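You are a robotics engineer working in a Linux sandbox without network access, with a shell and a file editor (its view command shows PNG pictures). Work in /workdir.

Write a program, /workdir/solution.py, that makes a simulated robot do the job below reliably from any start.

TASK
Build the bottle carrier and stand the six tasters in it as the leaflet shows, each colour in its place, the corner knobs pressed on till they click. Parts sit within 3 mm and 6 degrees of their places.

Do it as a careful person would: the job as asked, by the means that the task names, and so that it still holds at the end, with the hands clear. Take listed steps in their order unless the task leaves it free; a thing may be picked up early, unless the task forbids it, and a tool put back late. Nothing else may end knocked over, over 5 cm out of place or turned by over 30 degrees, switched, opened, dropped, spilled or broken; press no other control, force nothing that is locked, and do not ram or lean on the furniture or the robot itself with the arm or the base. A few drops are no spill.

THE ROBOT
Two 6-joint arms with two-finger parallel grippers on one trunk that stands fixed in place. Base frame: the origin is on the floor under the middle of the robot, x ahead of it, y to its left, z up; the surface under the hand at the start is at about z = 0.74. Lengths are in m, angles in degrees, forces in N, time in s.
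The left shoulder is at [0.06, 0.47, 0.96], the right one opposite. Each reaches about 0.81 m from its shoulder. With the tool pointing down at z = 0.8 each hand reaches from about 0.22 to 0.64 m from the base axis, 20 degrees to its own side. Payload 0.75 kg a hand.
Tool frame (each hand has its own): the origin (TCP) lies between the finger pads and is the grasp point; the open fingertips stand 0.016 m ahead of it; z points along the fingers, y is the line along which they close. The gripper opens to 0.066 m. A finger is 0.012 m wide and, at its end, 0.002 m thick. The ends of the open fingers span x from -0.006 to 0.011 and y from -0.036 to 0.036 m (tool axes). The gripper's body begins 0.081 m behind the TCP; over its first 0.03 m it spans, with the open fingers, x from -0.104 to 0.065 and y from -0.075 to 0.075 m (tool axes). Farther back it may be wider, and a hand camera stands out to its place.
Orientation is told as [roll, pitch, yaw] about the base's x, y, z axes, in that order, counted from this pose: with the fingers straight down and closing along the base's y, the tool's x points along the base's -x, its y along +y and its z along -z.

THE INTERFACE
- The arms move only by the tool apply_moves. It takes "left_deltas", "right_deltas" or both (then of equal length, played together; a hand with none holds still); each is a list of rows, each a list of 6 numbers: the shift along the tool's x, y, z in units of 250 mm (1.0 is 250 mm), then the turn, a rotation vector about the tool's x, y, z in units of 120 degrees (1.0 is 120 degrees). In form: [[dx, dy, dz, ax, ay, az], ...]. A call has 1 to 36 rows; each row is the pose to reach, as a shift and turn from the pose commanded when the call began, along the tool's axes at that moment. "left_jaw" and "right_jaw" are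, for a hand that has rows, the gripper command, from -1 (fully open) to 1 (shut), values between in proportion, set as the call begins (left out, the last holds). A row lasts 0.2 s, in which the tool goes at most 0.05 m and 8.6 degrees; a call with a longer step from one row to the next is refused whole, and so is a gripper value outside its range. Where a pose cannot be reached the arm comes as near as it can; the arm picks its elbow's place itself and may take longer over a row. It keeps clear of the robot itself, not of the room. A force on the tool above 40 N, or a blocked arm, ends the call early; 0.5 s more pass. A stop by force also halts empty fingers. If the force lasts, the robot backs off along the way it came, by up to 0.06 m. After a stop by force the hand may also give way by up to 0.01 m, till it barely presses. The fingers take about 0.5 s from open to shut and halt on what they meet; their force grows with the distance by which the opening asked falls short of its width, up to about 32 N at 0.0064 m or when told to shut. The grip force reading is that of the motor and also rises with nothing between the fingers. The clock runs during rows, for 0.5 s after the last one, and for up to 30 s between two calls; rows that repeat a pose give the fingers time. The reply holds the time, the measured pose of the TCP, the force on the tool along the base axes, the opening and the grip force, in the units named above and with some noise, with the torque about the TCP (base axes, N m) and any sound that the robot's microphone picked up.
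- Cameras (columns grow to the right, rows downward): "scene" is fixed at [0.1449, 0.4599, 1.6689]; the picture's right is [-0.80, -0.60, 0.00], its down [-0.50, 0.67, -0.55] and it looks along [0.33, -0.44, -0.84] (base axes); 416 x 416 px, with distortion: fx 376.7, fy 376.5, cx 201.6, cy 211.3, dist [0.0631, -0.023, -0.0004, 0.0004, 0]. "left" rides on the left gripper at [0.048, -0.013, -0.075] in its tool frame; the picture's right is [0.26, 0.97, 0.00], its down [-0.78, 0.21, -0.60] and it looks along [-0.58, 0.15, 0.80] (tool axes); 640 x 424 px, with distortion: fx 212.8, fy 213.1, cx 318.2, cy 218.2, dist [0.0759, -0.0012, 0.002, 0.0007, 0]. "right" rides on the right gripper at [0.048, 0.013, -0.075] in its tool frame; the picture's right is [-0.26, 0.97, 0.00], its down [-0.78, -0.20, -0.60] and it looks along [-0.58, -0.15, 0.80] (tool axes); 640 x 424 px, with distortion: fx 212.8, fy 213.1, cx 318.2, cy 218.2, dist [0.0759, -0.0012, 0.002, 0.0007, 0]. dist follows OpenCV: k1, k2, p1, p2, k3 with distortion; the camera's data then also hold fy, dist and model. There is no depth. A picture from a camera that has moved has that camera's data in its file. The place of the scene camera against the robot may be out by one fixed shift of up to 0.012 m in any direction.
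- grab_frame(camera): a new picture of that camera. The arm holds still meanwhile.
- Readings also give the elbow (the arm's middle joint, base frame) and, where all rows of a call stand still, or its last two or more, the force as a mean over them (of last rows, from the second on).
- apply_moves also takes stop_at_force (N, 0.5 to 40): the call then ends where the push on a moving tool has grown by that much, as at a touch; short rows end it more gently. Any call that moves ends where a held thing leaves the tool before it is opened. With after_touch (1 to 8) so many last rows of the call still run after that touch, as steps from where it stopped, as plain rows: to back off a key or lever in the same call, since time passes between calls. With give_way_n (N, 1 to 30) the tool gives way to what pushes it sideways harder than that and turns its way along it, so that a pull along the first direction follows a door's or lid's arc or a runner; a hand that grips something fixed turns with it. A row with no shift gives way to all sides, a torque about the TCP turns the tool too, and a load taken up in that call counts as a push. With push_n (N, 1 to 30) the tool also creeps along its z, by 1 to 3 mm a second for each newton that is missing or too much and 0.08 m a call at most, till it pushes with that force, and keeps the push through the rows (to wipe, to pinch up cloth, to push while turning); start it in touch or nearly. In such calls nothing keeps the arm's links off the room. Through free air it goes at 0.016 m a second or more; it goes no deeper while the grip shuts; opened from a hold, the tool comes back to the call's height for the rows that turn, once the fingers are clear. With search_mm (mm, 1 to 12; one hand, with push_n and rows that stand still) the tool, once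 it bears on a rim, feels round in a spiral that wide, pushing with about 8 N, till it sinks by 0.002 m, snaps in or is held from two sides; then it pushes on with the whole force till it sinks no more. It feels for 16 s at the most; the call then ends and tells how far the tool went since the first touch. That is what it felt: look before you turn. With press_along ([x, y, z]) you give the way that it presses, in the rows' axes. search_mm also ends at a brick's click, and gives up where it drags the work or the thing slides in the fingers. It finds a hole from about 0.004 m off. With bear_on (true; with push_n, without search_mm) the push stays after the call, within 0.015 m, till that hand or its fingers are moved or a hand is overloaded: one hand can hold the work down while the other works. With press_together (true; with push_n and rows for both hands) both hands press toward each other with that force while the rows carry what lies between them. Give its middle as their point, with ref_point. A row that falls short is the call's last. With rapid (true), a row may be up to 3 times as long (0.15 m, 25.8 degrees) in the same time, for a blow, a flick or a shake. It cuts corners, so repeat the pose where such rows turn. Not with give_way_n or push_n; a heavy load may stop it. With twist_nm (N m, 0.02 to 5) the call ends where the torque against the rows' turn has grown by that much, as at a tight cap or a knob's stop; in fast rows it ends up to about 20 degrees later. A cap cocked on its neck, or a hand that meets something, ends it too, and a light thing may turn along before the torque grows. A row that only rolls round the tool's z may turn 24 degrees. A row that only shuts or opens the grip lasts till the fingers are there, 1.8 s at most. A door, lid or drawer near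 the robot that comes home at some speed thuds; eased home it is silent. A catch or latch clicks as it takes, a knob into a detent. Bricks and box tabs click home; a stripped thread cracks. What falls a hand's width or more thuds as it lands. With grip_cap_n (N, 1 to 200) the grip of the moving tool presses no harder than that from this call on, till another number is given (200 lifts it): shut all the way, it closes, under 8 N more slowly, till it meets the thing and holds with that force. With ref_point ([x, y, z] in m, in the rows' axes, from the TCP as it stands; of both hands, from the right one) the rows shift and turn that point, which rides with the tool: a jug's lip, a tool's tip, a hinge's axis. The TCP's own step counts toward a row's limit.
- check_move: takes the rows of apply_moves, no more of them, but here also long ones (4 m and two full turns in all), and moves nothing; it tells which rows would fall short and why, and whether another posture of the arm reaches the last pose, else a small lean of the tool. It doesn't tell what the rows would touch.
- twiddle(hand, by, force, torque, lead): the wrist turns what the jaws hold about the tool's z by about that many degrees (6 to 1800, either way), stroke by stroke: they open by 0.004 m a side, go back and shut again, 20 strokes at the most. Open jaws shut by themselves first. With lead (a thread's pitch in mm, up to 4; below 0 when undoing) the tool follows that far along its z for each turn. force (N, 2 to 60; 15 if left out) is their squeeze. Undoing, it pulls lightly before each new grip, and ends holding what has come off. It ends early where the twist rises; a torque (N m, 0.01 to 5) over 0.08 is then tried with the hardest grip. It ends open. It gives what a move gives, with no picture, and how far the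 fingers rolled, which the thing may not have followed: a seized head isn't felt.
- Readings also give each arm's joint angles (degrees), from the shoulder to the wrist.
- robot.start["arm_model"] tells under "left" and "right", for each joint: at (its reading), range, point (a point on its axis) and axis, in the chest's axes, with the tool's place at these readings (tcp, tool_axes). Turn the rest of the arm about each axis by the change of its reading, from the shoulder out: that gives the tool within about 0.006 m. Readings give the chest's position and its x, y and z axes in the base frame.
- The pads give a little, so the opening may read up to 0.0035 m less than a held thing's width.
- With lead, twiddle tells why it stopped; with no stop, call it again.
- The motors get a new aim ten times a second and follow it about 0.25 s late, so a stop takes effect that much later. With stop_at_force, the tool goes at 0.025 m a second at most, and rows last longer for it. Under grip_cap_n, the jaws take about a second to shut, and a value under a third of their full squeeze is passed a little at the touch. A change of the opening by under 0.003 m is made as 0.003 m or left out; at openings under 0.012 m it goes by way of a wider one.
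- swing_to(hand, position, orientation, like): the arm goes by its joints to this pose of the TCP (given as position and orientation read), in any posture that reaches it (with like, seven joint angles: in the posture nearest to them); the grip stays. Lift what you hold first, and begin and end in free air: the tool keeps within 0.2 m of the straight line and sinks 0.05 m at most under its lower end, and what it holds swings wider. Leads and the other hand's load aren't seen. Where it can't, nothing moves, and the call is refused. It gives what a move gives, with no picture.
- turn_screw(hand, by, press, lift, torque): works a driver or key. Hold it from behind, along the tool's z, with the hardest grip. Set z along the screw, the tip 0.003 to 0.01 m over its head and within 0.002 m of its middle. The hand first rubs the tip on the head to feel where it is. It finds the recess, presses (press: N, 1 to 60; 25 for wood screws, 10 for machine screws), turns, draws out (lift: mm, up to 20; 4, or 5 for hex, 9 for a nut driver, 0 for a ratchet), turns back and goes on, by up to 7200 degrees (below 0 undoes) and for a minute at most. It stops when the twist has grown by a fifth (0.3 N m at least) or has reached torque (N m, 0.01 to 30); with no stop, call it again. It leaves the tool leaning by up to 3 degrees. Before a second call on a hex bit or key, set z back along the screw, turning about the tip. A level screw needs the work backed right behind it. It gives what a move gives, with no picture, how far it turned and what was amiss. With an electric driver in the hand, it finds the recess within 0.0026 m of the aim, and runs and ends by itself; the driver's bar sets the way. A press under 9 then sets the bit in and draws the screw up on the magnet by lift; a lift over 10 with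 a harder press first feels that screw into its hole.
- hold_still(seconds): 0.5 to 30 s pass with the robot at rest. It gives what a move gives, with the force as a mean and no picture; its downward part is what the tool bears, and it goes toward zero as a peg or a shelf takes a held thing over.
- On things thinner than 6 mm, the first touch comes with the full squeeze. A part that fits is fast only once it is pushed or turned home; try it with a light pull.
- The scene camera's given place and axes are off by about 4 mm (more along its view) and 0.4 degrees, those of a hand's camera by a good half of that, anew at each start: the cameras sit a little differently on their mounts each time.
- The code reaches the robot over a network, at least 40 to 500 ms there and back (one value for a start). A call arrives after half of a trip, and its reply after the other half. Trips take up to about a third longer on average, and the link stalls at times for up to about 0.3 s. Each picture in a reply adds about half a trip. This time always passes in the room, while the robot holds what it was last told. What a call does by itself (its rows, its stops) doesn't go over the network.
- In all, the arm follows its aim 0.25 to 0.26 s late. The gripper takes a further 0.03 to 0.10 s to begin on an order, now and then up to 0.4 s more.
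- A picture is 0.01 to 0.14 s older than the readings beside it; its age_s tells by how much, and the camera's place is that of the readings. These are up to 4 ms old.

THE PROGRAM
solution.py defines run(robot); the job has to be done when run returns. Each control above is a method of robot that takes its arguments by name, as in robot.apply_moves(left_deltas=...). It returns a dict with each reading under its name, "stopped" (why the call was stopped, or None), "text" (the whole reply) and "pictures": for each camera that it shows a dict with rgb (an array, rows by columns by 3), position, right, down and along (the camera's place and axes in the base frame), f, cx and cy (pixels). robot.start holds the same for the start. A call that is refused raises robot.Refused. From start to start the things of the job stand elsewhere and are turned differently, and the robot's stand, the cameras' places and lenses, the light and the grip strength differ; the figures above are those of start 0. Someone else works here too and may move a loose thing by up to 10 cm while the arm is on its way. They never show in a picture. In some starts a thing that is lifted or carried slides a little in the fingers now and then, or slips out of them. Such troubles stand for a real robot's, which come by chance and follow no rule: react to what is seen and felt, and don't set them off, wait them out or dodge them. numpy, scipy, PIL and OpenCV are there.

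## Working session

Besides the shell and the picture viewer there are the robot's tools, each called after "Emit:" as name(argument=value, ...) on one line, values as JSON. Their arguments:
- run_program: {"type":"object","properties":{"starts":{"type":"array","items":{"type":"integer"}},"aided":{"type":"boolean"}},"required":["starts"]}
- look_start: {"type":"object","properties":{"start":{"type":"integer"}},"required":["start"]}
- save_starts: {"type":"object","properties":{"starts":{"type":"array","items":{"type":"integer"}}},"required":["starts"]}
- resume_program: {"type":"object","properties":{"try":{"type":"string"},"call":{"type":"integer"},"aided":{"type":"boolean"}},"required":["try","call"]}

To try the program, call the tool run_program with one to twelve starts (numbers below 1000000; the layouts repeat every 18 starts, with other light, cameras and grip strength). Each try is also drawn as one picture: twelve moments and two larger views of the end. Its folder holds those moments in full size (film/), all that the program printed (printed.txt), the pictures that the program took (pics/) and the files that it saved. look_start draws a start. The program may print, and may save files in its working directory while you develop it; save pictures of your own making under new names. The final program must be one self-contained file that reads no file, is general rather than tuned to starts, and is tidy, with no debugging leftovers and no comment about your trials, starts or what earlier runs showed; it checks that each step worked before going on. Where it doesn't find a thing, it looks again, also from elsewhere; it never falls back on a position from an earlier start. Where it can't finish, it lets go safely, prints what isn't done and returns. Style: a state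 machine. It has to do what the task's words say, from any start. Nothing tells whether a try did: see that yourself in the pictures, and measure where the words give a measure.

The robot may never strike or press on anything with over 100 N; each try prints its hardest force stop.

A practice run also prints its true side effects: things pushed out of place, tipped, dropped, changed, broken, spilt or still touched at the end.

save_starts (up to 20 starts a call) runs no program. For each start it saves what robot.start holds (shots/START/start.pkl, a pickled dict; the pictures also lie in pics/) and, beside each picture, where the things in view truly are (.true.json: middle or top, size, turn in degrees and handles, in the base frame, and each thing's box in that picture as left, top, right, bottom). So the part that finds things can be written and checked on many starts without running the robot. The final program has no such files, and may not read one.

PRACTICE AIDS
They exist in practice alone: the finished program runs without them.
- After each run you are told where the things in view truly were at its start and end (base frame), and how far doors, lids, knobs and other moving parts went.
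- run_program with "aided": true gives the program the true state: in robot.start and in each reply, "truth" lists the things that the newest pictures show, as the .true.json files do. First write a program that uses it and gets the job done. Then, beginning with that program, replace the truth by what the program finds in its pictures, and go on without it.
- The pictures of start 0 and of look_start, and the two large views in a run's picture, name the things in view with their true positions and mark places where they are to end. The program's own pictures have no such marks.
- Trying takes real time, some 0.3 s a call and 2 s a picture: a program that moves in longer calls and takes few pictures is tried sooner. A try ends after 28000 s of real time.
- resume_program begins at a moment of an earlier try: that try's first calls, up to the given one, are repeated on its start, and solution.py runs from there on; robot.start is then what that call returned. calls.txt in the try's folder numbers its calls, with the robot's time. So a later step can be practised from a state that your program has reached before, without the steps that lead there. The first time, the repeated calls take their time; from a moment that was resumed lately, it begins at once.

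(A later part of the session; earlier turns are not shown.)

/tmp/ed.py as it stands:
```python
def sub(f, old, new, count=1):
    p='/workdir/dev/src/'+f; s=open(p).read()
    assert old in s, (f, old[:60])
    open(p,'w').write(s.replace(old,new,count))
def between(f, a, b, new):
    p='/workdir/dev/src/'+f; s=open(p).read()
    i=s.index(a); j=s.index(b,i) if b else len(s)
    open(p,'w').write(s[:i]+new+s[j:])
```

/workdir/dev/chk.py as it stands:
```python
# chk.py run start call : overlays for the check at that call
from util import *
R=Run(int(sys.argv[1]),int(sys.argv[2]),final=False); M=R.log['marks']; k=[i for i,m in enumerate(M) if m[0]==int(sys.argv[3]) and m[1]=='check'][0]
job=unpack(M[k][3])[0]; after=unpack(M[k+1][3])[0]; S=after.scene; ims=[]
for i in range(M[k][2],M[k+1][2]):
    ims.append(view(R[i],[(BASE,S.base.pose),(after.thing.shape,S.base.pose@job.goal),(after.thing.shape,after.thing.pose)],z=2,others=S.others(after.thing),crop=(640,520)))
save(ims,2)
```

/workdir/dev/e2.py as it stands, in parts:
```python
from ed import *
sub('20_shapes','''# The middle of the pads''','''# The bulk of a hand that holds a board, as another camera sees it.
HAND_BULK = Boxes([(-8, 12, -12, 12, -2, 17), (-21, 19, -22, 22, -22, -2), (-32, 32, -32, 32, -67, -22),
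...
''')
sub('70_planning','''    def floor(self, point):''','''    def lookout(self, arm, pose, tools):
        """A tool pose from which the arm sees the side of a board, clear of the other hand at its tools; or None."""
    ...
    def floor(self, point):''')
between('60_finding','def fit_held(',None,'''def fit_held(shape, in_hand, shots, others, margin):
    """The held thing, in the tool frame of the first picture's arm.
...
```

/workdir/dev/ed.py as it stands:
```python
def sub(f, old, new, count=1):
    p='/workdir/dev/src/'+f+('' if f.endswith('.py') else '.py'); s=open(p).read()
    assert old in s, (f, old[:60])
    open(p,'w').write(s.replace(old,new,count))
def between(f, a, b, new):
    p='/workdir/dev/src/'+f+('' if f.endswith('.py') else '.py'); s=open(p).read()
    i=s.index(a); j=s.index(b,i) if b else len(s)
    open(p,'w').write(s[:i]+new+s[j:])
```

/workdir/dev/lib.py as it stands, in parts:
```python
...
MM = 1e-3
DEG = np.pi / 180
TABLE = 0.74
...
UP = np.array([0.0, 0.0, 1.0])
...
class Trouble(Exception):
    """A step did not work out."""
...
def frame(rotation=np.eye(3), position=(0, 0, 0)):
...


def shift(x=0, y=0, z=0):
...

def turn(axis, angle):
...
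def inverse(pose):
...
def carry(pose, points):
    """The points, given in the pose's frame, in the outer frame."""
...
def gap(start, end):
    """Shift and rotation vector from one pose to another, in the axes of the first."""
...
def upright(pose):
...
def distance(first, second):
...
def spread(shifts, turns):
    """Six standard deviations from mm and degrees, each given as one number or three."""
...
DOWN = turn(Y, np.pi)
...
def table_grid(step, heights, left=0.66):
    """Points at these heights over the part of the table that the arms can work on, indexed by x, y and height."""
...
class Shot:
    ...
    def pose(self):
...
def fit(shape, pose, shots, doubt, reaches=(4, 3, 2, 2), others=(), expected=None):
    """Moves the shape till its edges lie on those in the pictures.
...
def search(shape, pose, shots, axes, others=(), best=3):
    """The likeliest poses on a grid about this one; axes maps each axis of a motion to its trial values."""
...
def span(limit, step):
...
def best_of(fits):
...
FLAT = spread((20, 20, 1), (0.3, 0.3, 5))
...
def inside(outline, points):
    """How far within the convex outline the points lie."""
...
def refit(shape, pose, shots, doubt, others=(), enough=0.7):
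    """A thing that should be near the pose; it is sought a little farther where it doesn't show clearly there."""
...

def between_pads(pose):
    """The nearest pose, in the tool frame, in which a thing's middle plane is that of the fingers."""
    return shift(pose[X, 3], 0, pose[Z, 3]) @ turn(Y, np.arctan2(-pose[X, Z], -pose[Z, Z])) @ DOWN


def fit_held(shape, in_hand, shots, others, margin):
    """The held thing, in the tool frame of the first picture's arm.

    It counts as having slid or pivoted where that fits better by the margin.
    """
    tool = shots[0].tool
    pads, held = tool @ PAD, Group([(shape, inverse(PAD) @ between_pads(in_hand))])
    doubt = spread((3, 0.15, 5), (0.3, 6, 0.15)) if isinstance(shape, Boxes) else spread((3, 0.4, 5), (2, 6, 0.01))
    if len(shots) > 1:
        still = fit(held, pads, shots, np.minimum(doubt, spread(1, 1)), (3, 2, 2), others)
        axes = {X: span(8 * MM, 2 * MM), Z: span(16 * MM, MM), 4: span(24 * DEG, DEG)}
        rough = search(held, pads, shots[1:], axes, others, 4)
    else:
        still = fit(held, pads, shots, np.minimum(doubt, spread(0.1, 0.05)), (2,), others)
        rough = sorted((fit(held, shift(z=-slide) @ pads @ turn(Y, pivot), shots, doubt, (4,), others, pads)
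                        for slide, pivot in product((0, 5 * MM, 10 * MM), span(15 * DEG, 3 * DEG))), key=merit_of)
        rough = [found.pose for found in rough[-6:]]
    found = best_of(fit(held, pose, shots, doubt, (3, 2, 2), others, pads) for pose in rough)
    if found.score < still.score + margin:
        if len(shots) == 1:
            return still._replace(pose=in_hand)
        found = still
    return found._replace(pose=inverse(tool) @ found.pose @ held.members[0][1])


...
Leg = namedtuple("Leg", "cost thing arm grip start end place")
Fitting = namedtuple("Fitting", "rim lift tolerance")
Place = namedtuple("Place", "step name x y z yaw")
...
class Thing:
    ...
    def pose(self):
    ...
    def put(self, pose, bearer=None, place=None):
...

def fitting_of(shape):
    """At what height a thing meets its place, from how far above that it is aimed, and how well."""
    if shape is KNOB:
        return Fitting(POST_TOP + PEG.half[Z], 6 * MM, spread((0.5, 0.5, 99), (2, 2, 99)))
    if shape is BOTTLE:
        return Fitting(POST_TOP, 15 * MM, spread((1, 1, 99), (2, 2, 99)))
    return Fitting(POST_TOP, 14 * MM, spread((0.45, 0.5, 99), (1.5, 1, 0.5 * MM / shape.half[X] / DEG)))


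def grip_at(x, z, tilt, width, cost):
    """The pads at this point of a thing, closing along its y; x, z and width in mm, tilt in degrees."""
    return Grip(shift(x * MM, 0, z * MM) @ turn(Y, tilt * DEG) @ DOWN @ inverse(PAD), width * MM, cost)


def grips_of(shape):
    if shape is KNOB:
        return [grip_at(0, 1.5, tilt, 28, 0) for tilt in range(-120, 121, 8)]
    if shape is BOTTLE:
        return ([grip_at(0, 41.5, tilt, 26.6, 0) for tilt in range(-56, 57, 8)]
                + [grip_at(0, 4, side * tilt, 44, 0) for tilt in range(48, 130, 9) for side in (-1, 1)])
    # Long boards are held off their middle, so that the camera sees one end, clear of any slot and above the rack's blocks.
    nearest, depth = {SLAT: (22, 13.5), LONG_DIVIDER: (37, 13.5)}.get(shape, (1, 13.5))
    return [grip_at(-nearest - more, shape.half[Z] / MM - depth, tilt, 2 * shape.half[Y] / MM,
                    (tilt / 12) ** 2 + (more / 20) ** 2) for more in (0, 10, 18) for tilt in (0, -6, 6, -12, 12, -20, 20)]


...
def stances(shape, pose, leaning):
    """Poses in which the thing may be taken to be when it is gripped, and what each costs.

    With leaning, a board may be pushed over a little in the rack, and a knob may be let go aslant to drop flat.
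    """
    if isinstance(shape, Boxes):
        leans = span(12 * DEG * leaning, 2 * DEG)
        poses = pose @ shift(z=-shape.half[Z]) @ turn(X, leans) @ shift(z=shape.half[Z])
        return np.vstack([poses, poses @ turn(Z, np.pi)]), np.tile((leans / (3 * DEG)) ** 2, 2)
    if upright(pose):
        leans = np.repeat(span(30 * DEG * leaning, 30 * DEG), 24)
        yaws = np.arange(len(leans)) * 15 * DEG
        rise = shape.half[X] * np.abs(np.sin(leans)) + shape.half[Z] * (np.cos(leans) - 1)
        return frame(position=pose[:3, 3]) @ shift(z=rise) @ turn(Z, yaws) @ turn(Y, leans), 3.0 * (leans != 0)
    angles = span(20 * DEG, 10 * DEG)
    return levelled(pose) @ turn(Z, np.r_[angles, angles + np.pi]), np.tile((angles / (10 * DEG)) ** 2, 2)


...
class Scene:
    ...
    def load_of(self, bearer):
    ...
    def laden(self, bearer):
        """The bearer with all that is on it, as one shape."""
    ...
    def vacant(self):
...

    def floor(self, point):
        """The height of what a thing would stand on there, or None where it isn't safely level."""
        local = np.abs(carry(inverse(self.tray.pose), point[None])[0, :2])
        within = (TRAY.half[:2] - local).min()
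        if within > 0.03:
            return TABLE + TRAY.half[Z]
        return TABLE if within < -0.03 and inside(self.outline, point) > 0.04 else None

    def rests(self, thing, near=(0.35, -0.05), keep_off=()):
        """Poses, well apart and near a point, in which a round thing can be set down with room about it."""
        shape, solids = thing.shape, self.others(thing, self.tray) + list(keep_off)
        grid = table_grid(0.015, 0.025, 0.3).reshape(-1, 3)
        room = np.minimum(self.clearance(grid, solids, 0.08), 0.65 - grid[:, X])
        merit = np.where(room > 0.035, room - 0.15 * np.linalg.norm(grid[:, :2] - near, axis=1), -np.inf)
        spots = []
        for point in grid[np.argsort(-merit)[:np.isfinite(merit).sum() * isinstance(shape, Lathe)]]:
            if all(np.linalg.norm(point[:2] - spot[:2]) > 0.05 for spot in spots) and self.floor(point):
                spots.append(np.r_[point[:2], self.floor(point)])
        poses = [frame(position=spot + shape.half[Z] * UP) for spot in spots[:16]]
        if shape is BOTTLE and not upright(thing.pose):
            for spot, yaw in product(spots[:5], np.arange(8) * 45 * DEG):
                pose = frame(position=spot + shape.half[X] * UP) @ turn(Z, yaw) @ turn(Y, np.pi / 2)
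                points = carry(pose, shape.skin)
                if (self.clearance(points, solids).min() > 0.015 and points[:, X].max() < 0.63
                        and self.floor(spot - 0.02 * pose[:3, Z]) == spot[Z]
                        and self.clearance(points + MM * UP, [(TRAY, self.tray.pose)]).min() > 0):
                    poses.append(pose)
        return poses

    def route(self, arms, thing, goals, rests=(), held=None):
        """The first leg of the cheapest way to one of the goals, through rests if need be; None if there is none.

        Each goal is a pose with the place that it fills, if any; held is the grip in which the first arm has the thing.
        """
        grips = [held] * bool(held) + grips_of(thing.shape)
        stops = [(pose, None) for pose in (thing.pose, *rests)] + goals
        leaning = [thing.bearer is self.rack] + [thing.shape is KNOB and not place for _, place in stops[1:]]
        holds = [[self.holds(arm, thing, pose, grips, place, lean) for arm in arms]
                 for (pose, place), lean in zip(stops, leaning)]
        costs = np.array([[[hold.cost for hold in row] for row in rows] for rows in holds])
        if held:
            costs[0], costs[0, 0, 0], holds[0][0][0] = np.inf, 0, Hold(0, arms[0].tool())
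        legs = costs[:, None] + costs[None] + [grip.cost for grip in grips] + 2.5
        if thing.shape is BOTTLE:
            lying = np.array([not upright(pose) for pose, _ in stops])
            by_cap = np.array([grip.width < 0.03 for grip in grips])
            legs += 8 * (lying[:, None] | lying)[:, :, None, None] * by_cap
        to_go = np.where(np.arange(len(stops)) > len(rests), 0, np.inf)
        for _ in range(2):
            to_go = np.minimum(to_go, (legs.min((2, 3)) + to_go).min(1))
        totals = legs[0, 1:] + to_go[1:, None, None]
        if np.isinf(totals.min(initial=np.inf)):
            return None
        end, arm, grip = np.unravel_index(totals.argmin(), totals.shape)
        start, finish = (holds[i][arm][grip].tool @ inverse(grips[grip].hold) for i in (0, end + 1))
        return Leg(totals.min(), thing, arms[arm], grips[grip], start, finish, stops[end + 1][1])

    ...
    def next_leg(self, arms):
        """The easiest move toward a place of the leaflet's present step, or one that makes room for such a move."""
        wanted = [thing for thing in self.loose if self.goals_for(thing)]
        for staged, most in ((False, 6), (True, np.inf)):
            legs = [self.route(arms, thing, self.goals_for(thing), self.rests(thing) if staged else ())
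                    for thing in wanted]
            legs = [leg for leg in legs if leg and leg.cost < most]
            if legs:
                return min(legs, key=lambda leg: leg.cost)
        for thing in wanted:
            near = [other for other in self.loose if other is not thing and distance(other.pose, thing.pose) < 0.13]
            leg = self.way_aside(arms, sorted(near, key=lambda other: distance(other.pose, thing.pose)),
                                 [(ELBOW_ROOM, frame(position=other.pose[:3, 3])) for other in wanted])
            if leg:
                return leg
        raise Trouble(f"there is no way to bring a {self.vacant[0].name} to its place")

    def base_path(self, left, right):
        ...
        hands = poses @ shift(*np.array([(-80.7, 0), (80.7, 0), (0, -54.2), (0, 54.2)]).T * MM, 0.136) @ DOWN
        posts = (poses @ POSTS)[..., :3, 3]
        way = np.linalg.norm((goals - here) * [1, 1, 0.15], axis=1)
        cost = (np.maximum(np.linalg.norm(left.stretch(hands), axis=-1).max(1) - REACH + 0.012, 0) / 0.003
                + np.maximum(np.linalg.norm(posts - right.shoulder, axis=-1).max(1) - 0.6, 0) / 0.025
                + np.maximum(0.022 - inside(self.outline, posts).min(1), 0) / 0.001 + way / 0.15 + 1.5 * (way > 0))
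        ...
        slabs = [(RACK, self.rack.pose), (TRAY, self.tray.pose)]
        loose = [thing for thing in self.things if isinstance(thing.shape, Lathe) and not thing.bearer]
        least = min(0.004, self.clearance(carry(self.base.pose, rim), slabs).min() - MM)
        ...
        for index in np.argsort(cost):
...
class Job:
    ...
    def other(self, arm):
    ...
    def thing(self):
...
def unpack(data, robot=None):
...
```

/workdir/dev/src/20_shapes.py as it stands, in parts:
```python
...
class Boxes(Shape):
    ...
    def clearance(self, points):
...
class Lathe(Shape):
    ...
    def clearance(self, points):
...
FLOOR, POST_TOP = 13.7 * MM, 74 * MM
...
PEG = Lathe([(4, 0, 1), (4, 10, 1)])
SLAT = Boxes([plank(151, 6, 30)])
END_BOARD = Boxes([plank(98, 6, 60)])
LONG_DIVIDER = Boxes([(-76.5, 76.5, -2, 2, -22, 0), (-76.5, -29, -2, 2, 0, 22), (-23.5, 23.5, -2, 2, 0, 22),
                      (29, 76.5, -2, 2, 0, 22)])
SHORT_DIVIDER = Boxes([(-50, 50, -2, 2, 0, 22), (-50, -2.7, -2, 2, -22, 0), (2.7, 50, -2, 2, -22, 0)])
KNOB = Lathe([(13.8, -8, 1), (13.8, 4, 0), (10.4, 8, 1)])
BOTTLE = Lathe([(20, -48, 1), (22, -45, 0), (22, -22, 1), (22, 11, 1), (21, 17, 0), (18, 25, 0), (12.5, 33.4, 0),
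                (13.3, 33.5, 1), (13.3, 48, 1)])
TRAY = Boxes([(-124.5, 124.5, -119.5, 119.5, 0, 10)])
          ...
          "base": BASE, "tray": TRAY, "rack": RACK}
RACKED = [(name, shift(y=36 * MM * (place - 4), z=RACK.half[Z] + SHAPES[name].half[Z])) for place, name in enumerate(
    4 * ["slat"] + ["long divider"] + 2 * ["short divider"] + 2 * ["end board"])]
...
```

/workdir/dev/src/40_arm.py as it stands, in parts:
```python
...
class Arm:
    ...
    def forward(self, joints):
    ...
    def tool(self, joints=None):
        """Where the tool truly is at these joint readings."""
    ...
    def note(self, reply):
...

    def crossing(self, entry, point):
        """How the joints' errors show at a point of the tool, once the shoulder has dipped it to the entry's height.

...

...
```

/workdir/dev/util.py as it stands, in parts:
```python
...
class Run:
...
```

View /workdir/v/a.png

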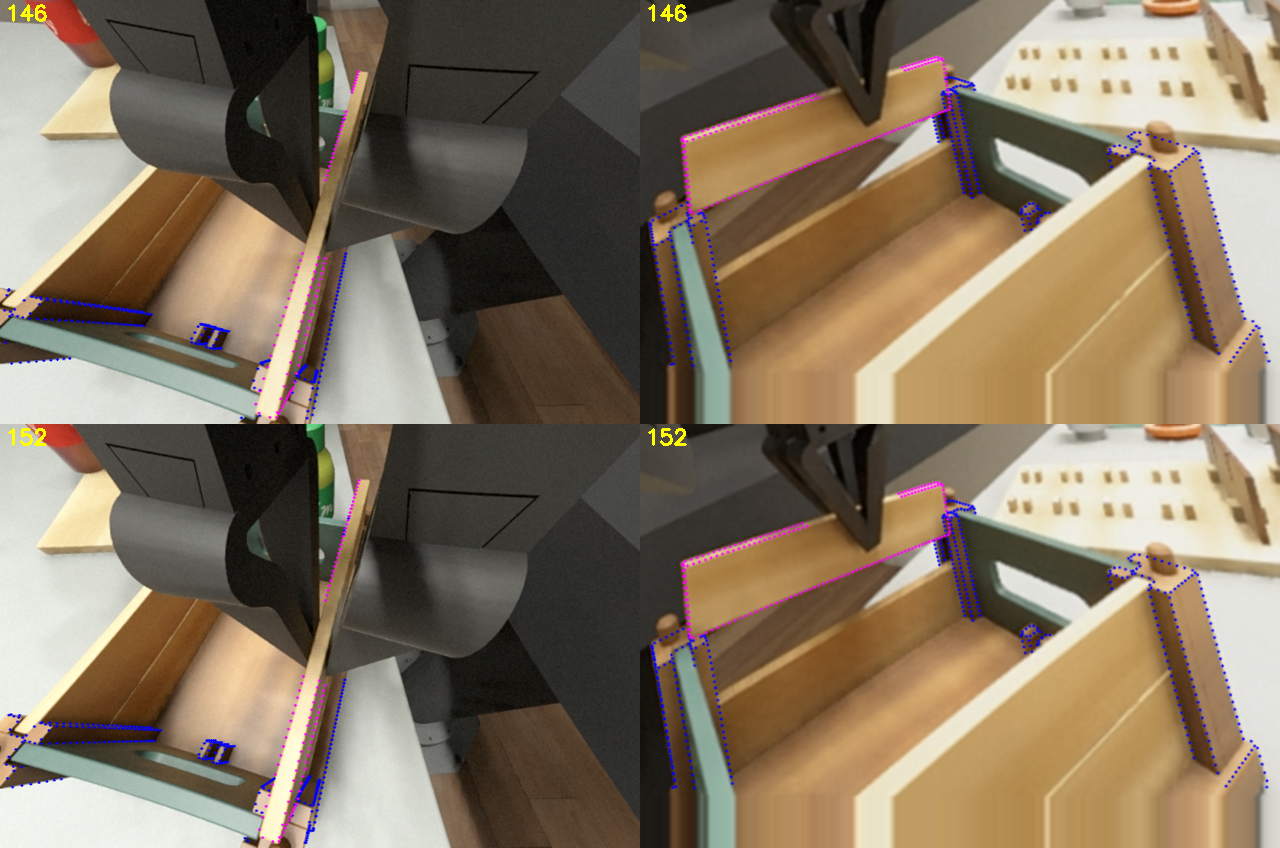

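```bash
cd /workdir
cd dev; cat > t_l.py <<'E'
from util import *
rng=np.random.default_rng(0); T={};W={}
for st in (37,38,42,31):
    R=Run(38,st,final=False)
    for i in list(R.log['obs'])[::3]:
        job=unpack(R.log['obs'][i]); S=job.scene; s=R[i]; b=S.base
        others=S.others(b,*S.load_of(b),job.thing)+[(job.thing.shape,s.tool@job.in_hand)]
        k=job.thing.name.split()[-1]; D=spread((8,8,.7),(.2,.2,3))
        T.setdefault(k,[]).append(refit(S.laden(b),b.pose,[s],D,others,.65).score)
        a=rng.uniform(0,7); d=rng.uniform(.025,.1)
        f=refit(S.laden(b),shift(d*np.cos(a),d*np.sin(a))@b.pose@turn(Z,rng.normal()*5*DEG),[s],D,others,.65); W.setdefault(k,[]).append(f.score)
for k in T: print(k,len(T[k]),'true',np.sort(T[k])[:5],'wrong',np.sort(W[k])[-6:])
E
OMP_NUM_THREADS=1 python t_l.py &
cat > t_m.py <<'E'
from util import *
rows={}
for n,st in ((38,30),(38,38),(38,42),(38,37),(37,25),(37,21),(36,29)):
    R=Run(n,st,final=False); M=R.log['marks']
    for m,nx in zip(M,M[1:]):
        if m[1]!='check': continue
        job=unpack(nx[3])[0]; S=job.scene; b=S.base; t=job.thing; goal=b.pose@job.goal
        if t.shape is KNOB: continue
        shots=[R[i] for i in range(m[2],nx[2])]; t.put(goal,b)
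        old=gap(goal,refit(t.shape,goal,shots,spread(2,(2,2,2 if isinstance(t.shape,Boxes) else .01)),S.others(t),.6).pose)
        for s in shots:
            f=refit(S.laden(b),b.pose,[s],spread(3,.7),S.others(b,*S.load_of(b))); s.correction=b.pose@inverse(f.pose)
        D=spread((.6,.6,4),(.7,3,.5)) if isinstance(t.shape,Boxes) else spread((2,2,4),(2,2,.01))
        new=fit(t.shape,goal,shots,D,(5,3,2,2),S.others(t))
        low=shift(z=-.006)@goal
        bad=fit(t.shape,low,shots,D,(5,3,2,2),S.others(t))
        rows.setdefault(t.name.split()[-1],[]).append(np.r_[old[2]*1e3,gap(goal,new.pose)*U,new.score,gap(low,bad.pose)[2]*1e3,bad.score])
for k,v in rows.items():
    v=np.array(v); print(k,len(v),'\n min',v.min(0),'\n max',v.max(0),'\n sd ',v.std(0),'\n 6mm proud ->',np.sort(v[:,8]).round(1)[:10])
E
OMP_NUM_THREADS=1 python t_m.py > /tmp/m.txt; wait; cat /tmp/m.txt
```

```text
board 16 true [0.79 0.86 0.87 0.87 0.89] wrong [0.3  0.3  0.31 0.35 0.36 0.42]
slat 42 true [0.72 0.76 0.76 0.77 0.78] wrong [0.43 0.45 0.45 0.46 0.5  0.52]
divider 21 true [0.74 0.74 0.76 0.78 0.78] wrong [0.42 0.45 0.45 0.47 0.52 0.56]
knob 26 true [0.55 0.66 0.67 0.67 0.7 ] wrong [0.4  0.41 0.41 0.53 0.56 0.76]
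bottle 50 true [0.61 0.62 0.63 0.64 0.66] wrong [0.44 0.45 0.49 0.52 0.55 0.61]
board 17 
 min [-4.58 -0.56 -0.63 -1.   -0.38 -0.58 -0.51  0.9  -3.92  0.41] 
 max [ 1.47  0.23  0.55  0.02  0.47  0.75  0.38  0.98 -0.38  0.8 ] 
 sd  [1.78 0.24 0.32 0.34 0.23 0.31 0.18 0.03 1.11 0.11] 
 6mm proud -> [-3.9 -3.6 -3.5 -2.9 -2.8 -2.8 -2.6 -2.5 -1.9 -1.5]
slat 26 
 min [-3.26 -0.08 -0.49 -0.86 -1.28 -0.11 -0.17  0.84 -4.31  0.29] 
 max [1.82 0.4  0.45 0.11 1.55 0.26 0.15 1.   5.66 0.98] 
 sd  [1.68 0.13 0.23 0.2  0.74 0.09 0.08 0.05 2.67 0.16] 
 6mm proud -> [-4.3 -3.2 -2.9 -2.8 -2.5 -1.8 -1.6 -1.5 -1.5 -1.2]
divider 18 
 min [-2.78 -0.45 -1.08 -0.71 -1.16 -0.51 -0.31  0.49 -0.15  0.5 ] 
 max [1.16 1.24 1.69 0.18 0.66 0.66 0.44 0.9  4.77 0.86] 
 sd  [1.02 0.45 0.7  0.29 0.53 0.28 0.2  0.09 1.27 0.08] 
 6mm proud -> [-0.1  0.3  0.3  0.4  0.5  0.6  0.6  0.9  0.9  1.1]
bottle 24 
 min [-0.94 -1.73 -2.05 -0.82 -1.48 -1.78 -0.    0.51 -2.12  0.28] 
 max [1.07 2.27 2.45 1.07 2.57 1.9  0.   0.75 6.27 0.71] 
 sd  [0.42 0.99 0.97 0.47 0.94 1.11 0.   0.07 2.36 0.11] 
 6mm proud -> [-2.1 -0.2 -0.2  0.1  0.3  0.5  0.7  1.2  1.6  1.6]
```

```bash
cd /workdir/dev; cat > t_m.py <<'E'
from util import *
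def find_seated(shape, seat, shots, others):
    doubt = spread((0.6, 0.6, 4), (0.7, 3, 0.5)) if isinstance(shape, Boxes) else spread((2, 2, 4), (2, 2, 0.01))
    seated = fit(shape, seat, shots, doubt, (3, 2, 2), others)
    axes = {Z: np.arange(3, 62) * MM, 4: span(15 * DEG * isinstance(shape, Boxes), DEG)}
    raised = best_of(fit(shape, pose, shots, doubt, (3, 2, 2), others) for pose in search(shape, seat, shots, axes, others, 4))
    return seated, raised
rows={}
runs=((38,30),(38,38),(38,42),(38,37)) if sys.argv[1]=='0' else ((38,31),(37,25),(37,21),(36,29))
for n,st in runs:
    R=Run(n,st,final=False); M=R.log['marks']
    for m,nx in zip(M,M[1:]):
        if m[1]!='check': continue
        job=unpack(nx[3])[0]; S=job.scene; b=S.base; t=job.thing; goal=b.pose@job.goal
        shots=[R[i] for i in range(m[2],nx[2])]; t.put(goal,b)
        for s in shots:
            f=refit(S.laden(b),b.pose,[s],spread(3,.7),S.others(b,*S.load_of(b))); s.correction=b.pose@inverse(f.pose)
        a,r=find_seated(t.shape,goal,shots,S.others(t)); up=gap(goal,r.pose)[2]*1e3
        low=shift(z=-.007)@goal
        a2,r2=find_seated(t.shape,low,shots,[(sh,shift(z=-.007)@p) for sh,p in S.others(t)])
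        rows.setdefault(t.name.split()[-1],[]).append(np.r_[a.score,(r.score-a.score)*(up>2.5),gap(goal,a.pose)[2]*1e3,r2.score-a2.score,gap(low,r2.pose)[2]*1e3])
for k,v in rows.items():
    v=np.array(v); print(k,len(v),'seated',np.sort(v[:,0])[:3],'false gain',np.sort(v[:,1])[-3:],'z',v[:,2].min().round(1),v[:,2].max().round(1),'true gain',np.sort(v[:,3])[:6],'z',np.sort(v[:,4])[[0,1,-2,-1]])
E
OMP_NUM_THREADS=1 python t_m.py 0 > /tmp/m.txt & OMP_NUM_THREADS=1 python t_m.py 1; wait; cat /tmp/m.txt
```

```text
board 8 seated [0.89 0.93 0.93] false gain [-0. -0. -0.] z -0.9 -0.0 true gain [0.12 0.14 0.16 0.17 0.2  0.21] z [6.19 6.21 6.91 6.95]
slat 16 seated [0.83 0.85 0.89] false gain [-0. -0. -0.] z -0.8 0.0 true gain [0.05 0.07 0.1  0.16 0.18 0.19] z [6.29 6.38 7.01 7.01]
divider 12 seated [0.51 0.75 0.8 ] false gain [-0.  0. -0.] z -0.7 0.3 true gain [0.19 0.21 0.22 0.23 0.26 0.29] z [5.92 6.09 7.02 7.18]
knob 8 seated [0.92 0.93 0.94] false gain [-0.  0.  0.] z 0.4 1.4 true gain [0.43 0.44 0.45 0.47 0.47 0.5 ] z [7.36 7.46 8.24 8.37]
bottle 12 seated [0.57 0.61 0.62] false gain [ 0.  0. -0.] z -0.7 0.8 true gain [0.12 0.16 0.17 0.17 0.18 0.19] z [6.25 6.25 7.72 8.2 ]
board 11 seated [0.9  0.92 0.93] false gain [-0. -0. -0.] z -1.0 0.0 true gain [0.1  0.14 0.15 0.15 0.19 0.19] z [6.19 6.23 6.88 7.03]
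slat 14 seated [0.81 0.85 0.87] false gain [-0. -0. -0.] z -0.6 0.1 true gain [0.13 0.17 0.37 0.38 0.38 0.41] z [6.48 6.5  7.01 7.13]
divider 9 seated [0.72 0.75 0.81] false gain [-0. -0. -0.] z -0.7 0.0 true gain [0.16 0.18 0.18 0.2  0.22 0.35] z [6.32 6.39 6.94 7.03]
knob 11 seated [0.86 0.87 0.9 ] false gain [-0. -0. -0.] z 0.2 1.4 true gain [0.38 0.43 0.46 0.46 0.46 0.48] z [7.19 7.25 8.14 8.39]
bottle 18 seated [0.48 0.52 0.52] false gain [-0. -0. -0.] z -0.9 1.0 true gain [0.11 0.16 0.16 0.16 0.16 0.16] z [5.72 5.98 7.49 8.13]
```

```bash
cd /workdir/dev; cp -r src /tmp/src_038; python - <<'E'
from ed import *
# ---- finding
sub('60_finding','def between_pads(pose):','''def find_moved(shape, pose, shots, others):
    """A thing that has been pushed along the table from the pose."""
    axes = {X: span(0.12, 4 * MM), Y: span(0.12, 4 * MM)}
    guesses = [search(shape, pose @ turn(Z, yaw), shots, axes, best=1)[0] for yaw in span(42 * DEG, 3 * DEG)]
    return best_of(fit(shape, guess, shots, FLAT, (6, 4, 2, 2), others) for guess in guesses)


def find_seated(shape, seat, shots, others):
    """A part in its place; it counts as sitting higher only where that fits better."""
    doubt = spread((0.6, 0.6, 4), (0.7, 3, 0.5)) if shape in BOARDS else spread((2, 2, 4), (2, 2, 0.01))
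    axes = {Z: np.arange(3, 62) * MM, 4: span(15 * DEG * (shape in BOARDS), DEG)}
    seated, *higher = (fit(shape, pose, shots, doubt, (3, 2, 2), others)
                       for pose in (seat, *search(shape, seat, shots, axes, others, 4)))
    return best_of(higher) if best_of(higher).score > seated.score + 0.04 else seated


def between_pads(pose):''')
sub('60_finding','if isinstance(shape, Boxes) else spread((3, 0.4, 5)','if shape in BOARDS else spread((3, 0.4, 5)')
sub('20_shapes','RACKED = [','BOARDS = SLAT, END_BOARD, LONG_DIVIDER, SHORT_DIVIDER\nRACKED = [')
# ---- arm
sub('40_arm','    def crossing(self','''    def touch_down(self):
        """Lowers the hand till it, or what it holds, touches something."""
        depth = carry(self.tool(), self.points)[:, Z].min() - TABLE + 5 * MM
        start = self.forward(self.aim)
        rows = gap(start, shift(z=-np.linspace(0, depth, 21)[1:]) @ start) / spread(250, 120)
        self.note(self.robot.apply_moves(stop_at_force=8, **{self.side + "_deltas": rows.tolist()}))
        self.aim = self.joints

    def crossing(self''')
# ---- planning
sub('70_planning','"Fitting", "rim lift tolerance"','"Fitting", "rim lift tolerance proud drop"')
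between('70_planning','def fitting_of','def grip_at','''def fitting_of(shape):
    """At what height a thing meets its place, from how far above that it is aimed and how well,
    how far it stays above its seat unless it is pressed, and from how far above its seat it may be let go."""
    if shape is KNOB:
        return Fitting(POST_TOP + PEG.half[Z], 6 * MM, spread((0.5, 0.5, 99), (2, 2, 99)), 2 * MM, 4.5 * MM)
    if shape is BOTTLE:
        return Fitting(POST_TOP, 15 * MM, spread((1, 1, 99), (2, 2, 99)), 0, 5 * MM)
    return Fitting(POST_TOP, 14 * MM, spread((0.45, 0.5, 99), (1.5, 1, 0.5 * MM / shape.half[X] / DEG)), 0, 2.5 * MM)


''')
sub('70_planning','range(-120, 121, 8)','range(-144, 145, 8)')
sub('70_planning','''    if isinstance(shape, Boxes):
        leans = span''','''    if shape in BOARDS:
        leans = span''')
sub('70_planning','''    if upright(pose):
        leans = np.repeat(span(30 * DEG * leaning, 30 * DEG), 24)
''','''    if upright(pose) or upright(pose @ DOWN):
        leans = np.repeat(span(30 * DEG * leaning, 30 * DEG), 24)
''')
sub('70_planning','''        return frame(position=pose[:3, 3]) @ shift(z=rise) @ turn(Z, yaws) @ turn(Y, leans), 3.0 * (leans != 0)
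''','''        poses = frame(position=pose[:3, 3]) @ shift(z=rise) @ turn(Z, yaws) @ turn(Y, leans)
        return poses if upright(pose) else poses @ DOWN, 3.0 * (leans != 0)
''')
between('70_planning','    def rests(self','    def route(self','''    def rests(self, thing, near=None, keep_off=()):
        """Poses, well apart and near a point, in which the thing can be set down with room about it.

        A lying bottle and an overturned knob may have to be laid on their side on the way to standing upright.
        """
        shape, solids = thing.shape, self.others(thing, self.tray) + list(keep_off)
        near = near or ((0.45, 0.2) if shape in BOARDS else (0.35, -0.05))
        grid = table_grid(0.015, 0.025, 0.3).reshape(-1, 3)
        room = np.minimum(self.clearance(grid, solids, 0.08), 0.65 - grid[:, X])
        merit = np.where(room > 0.035, room - 0.15 * np.linalg.norm(grid[:, :2] - near, axis=1), -np.inf)
        spots = []
        for point in grid[np.argsort(-merit)[:np.isfinite(merit).sum()]]:
            if all(np.linalg.norm(point - spot)  > 0.05 for spot in spots) and self.floor(point):
                spots.append(point)
        spots = [shift(x, y, self.floor(np.array([x, y, z]))) for x, y, z in spots[:16]]
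        if shape in BOARDS:
            poses, turned = [], product(spots[:8], turn(Z, np.arange(6) * 30 * DEG) @ shift(z=shape.half[Z]))
        else:
            poses = [spot @ shift(z=shape.half[Z]) for spot in spots]
            overturned = thing.pose[Z, Z] < (0.9 if shape is BOTTLE else -0.5)
            turned = product(spots[:5] * bool(overturned), turn(Z, np.arange(8) * 45 * DEG) @ shift(z=shape.half[X]) @ turn(Y, np.pi / 2))
        for spot, stance in turned:
            points = carry(spot @ stance, shape.skin)
            feet = points[points[:, Z] < spot[Z, 3] + 0.8 * MM]
            if (self.clearance(points, solids).min() > 0.015 and points[:, X].max() < 0.63
                    and all(self.floor(foot, 0.012) == spot[Z, 3] for foot in feet)
                    and self.clearance(points + MM * UP, [(TRAY, self.tray.pose)]).min() > 0):
                poses.append(spot @ stance)
        return poses

''')
between('70_planning','    def floor(self','    def rests(self','''    def floor(self, point, margin=0.03):
        """The height of what a thing would stand on there, or None where that isn't level all round."""
        within = (TRAY.half - np.abs(carry(inverse(self.tray.pose), point[None])[0]))[:2].min()
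        if within > margin:
            return TABLE + TRAY.half[Z]
        return TABLE if within < -margin and inside(self.outline, point) > margin + 0.01 else None

''')
sub('70_planning','''        for staged, most in ((False, 6), (True, np.inf)):''','''        if not wanted:
            raise Trouble(f"no {self.vacant[0].name} shows")
        for staged, most in ((False, np.inf if wanted[0].shape in BOARDS else 6), (True, np.inf)):''')
sub('70_planning','''near = [other for other in self.loose if other is not thing and distance(other.pose, thing.pose) < 0.13]''',
 '''near = [other for other in self.loose
                    if other is not thing and other.shape not in BOARDS and distance(other.pose, thing.pose) < 0.13]''')
sub('70_planning','loose = [thing for thing in self.things if isinstance(thing.shape, Lathe) and not thing.bearer]','loose = [thing for thing in self.loose if not thing.bearer]')
E
grep -n "isinstance" src/*.py
```

```text
src/80_job.py:106:            doubt = spread(2, (2, 2, 2 if isinstance(thing.shape, Boxes) else 0.01))
src/80_job.py:185:        aside = 0.022 if isinstance(self.thing.shape, Boxes) else 0
src/80_job.py:262:        for thing in [thing for thing in scene.loose if isinstance(thing.shape, Lathe)]:
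src/80_job.py:363:        if isinstance(self.thing.shape, Boxes):
src/80_job.py:470:        if self.leg and self.thing in self.scene.loose and isinstance(self.thing.shape, Lathe):
```

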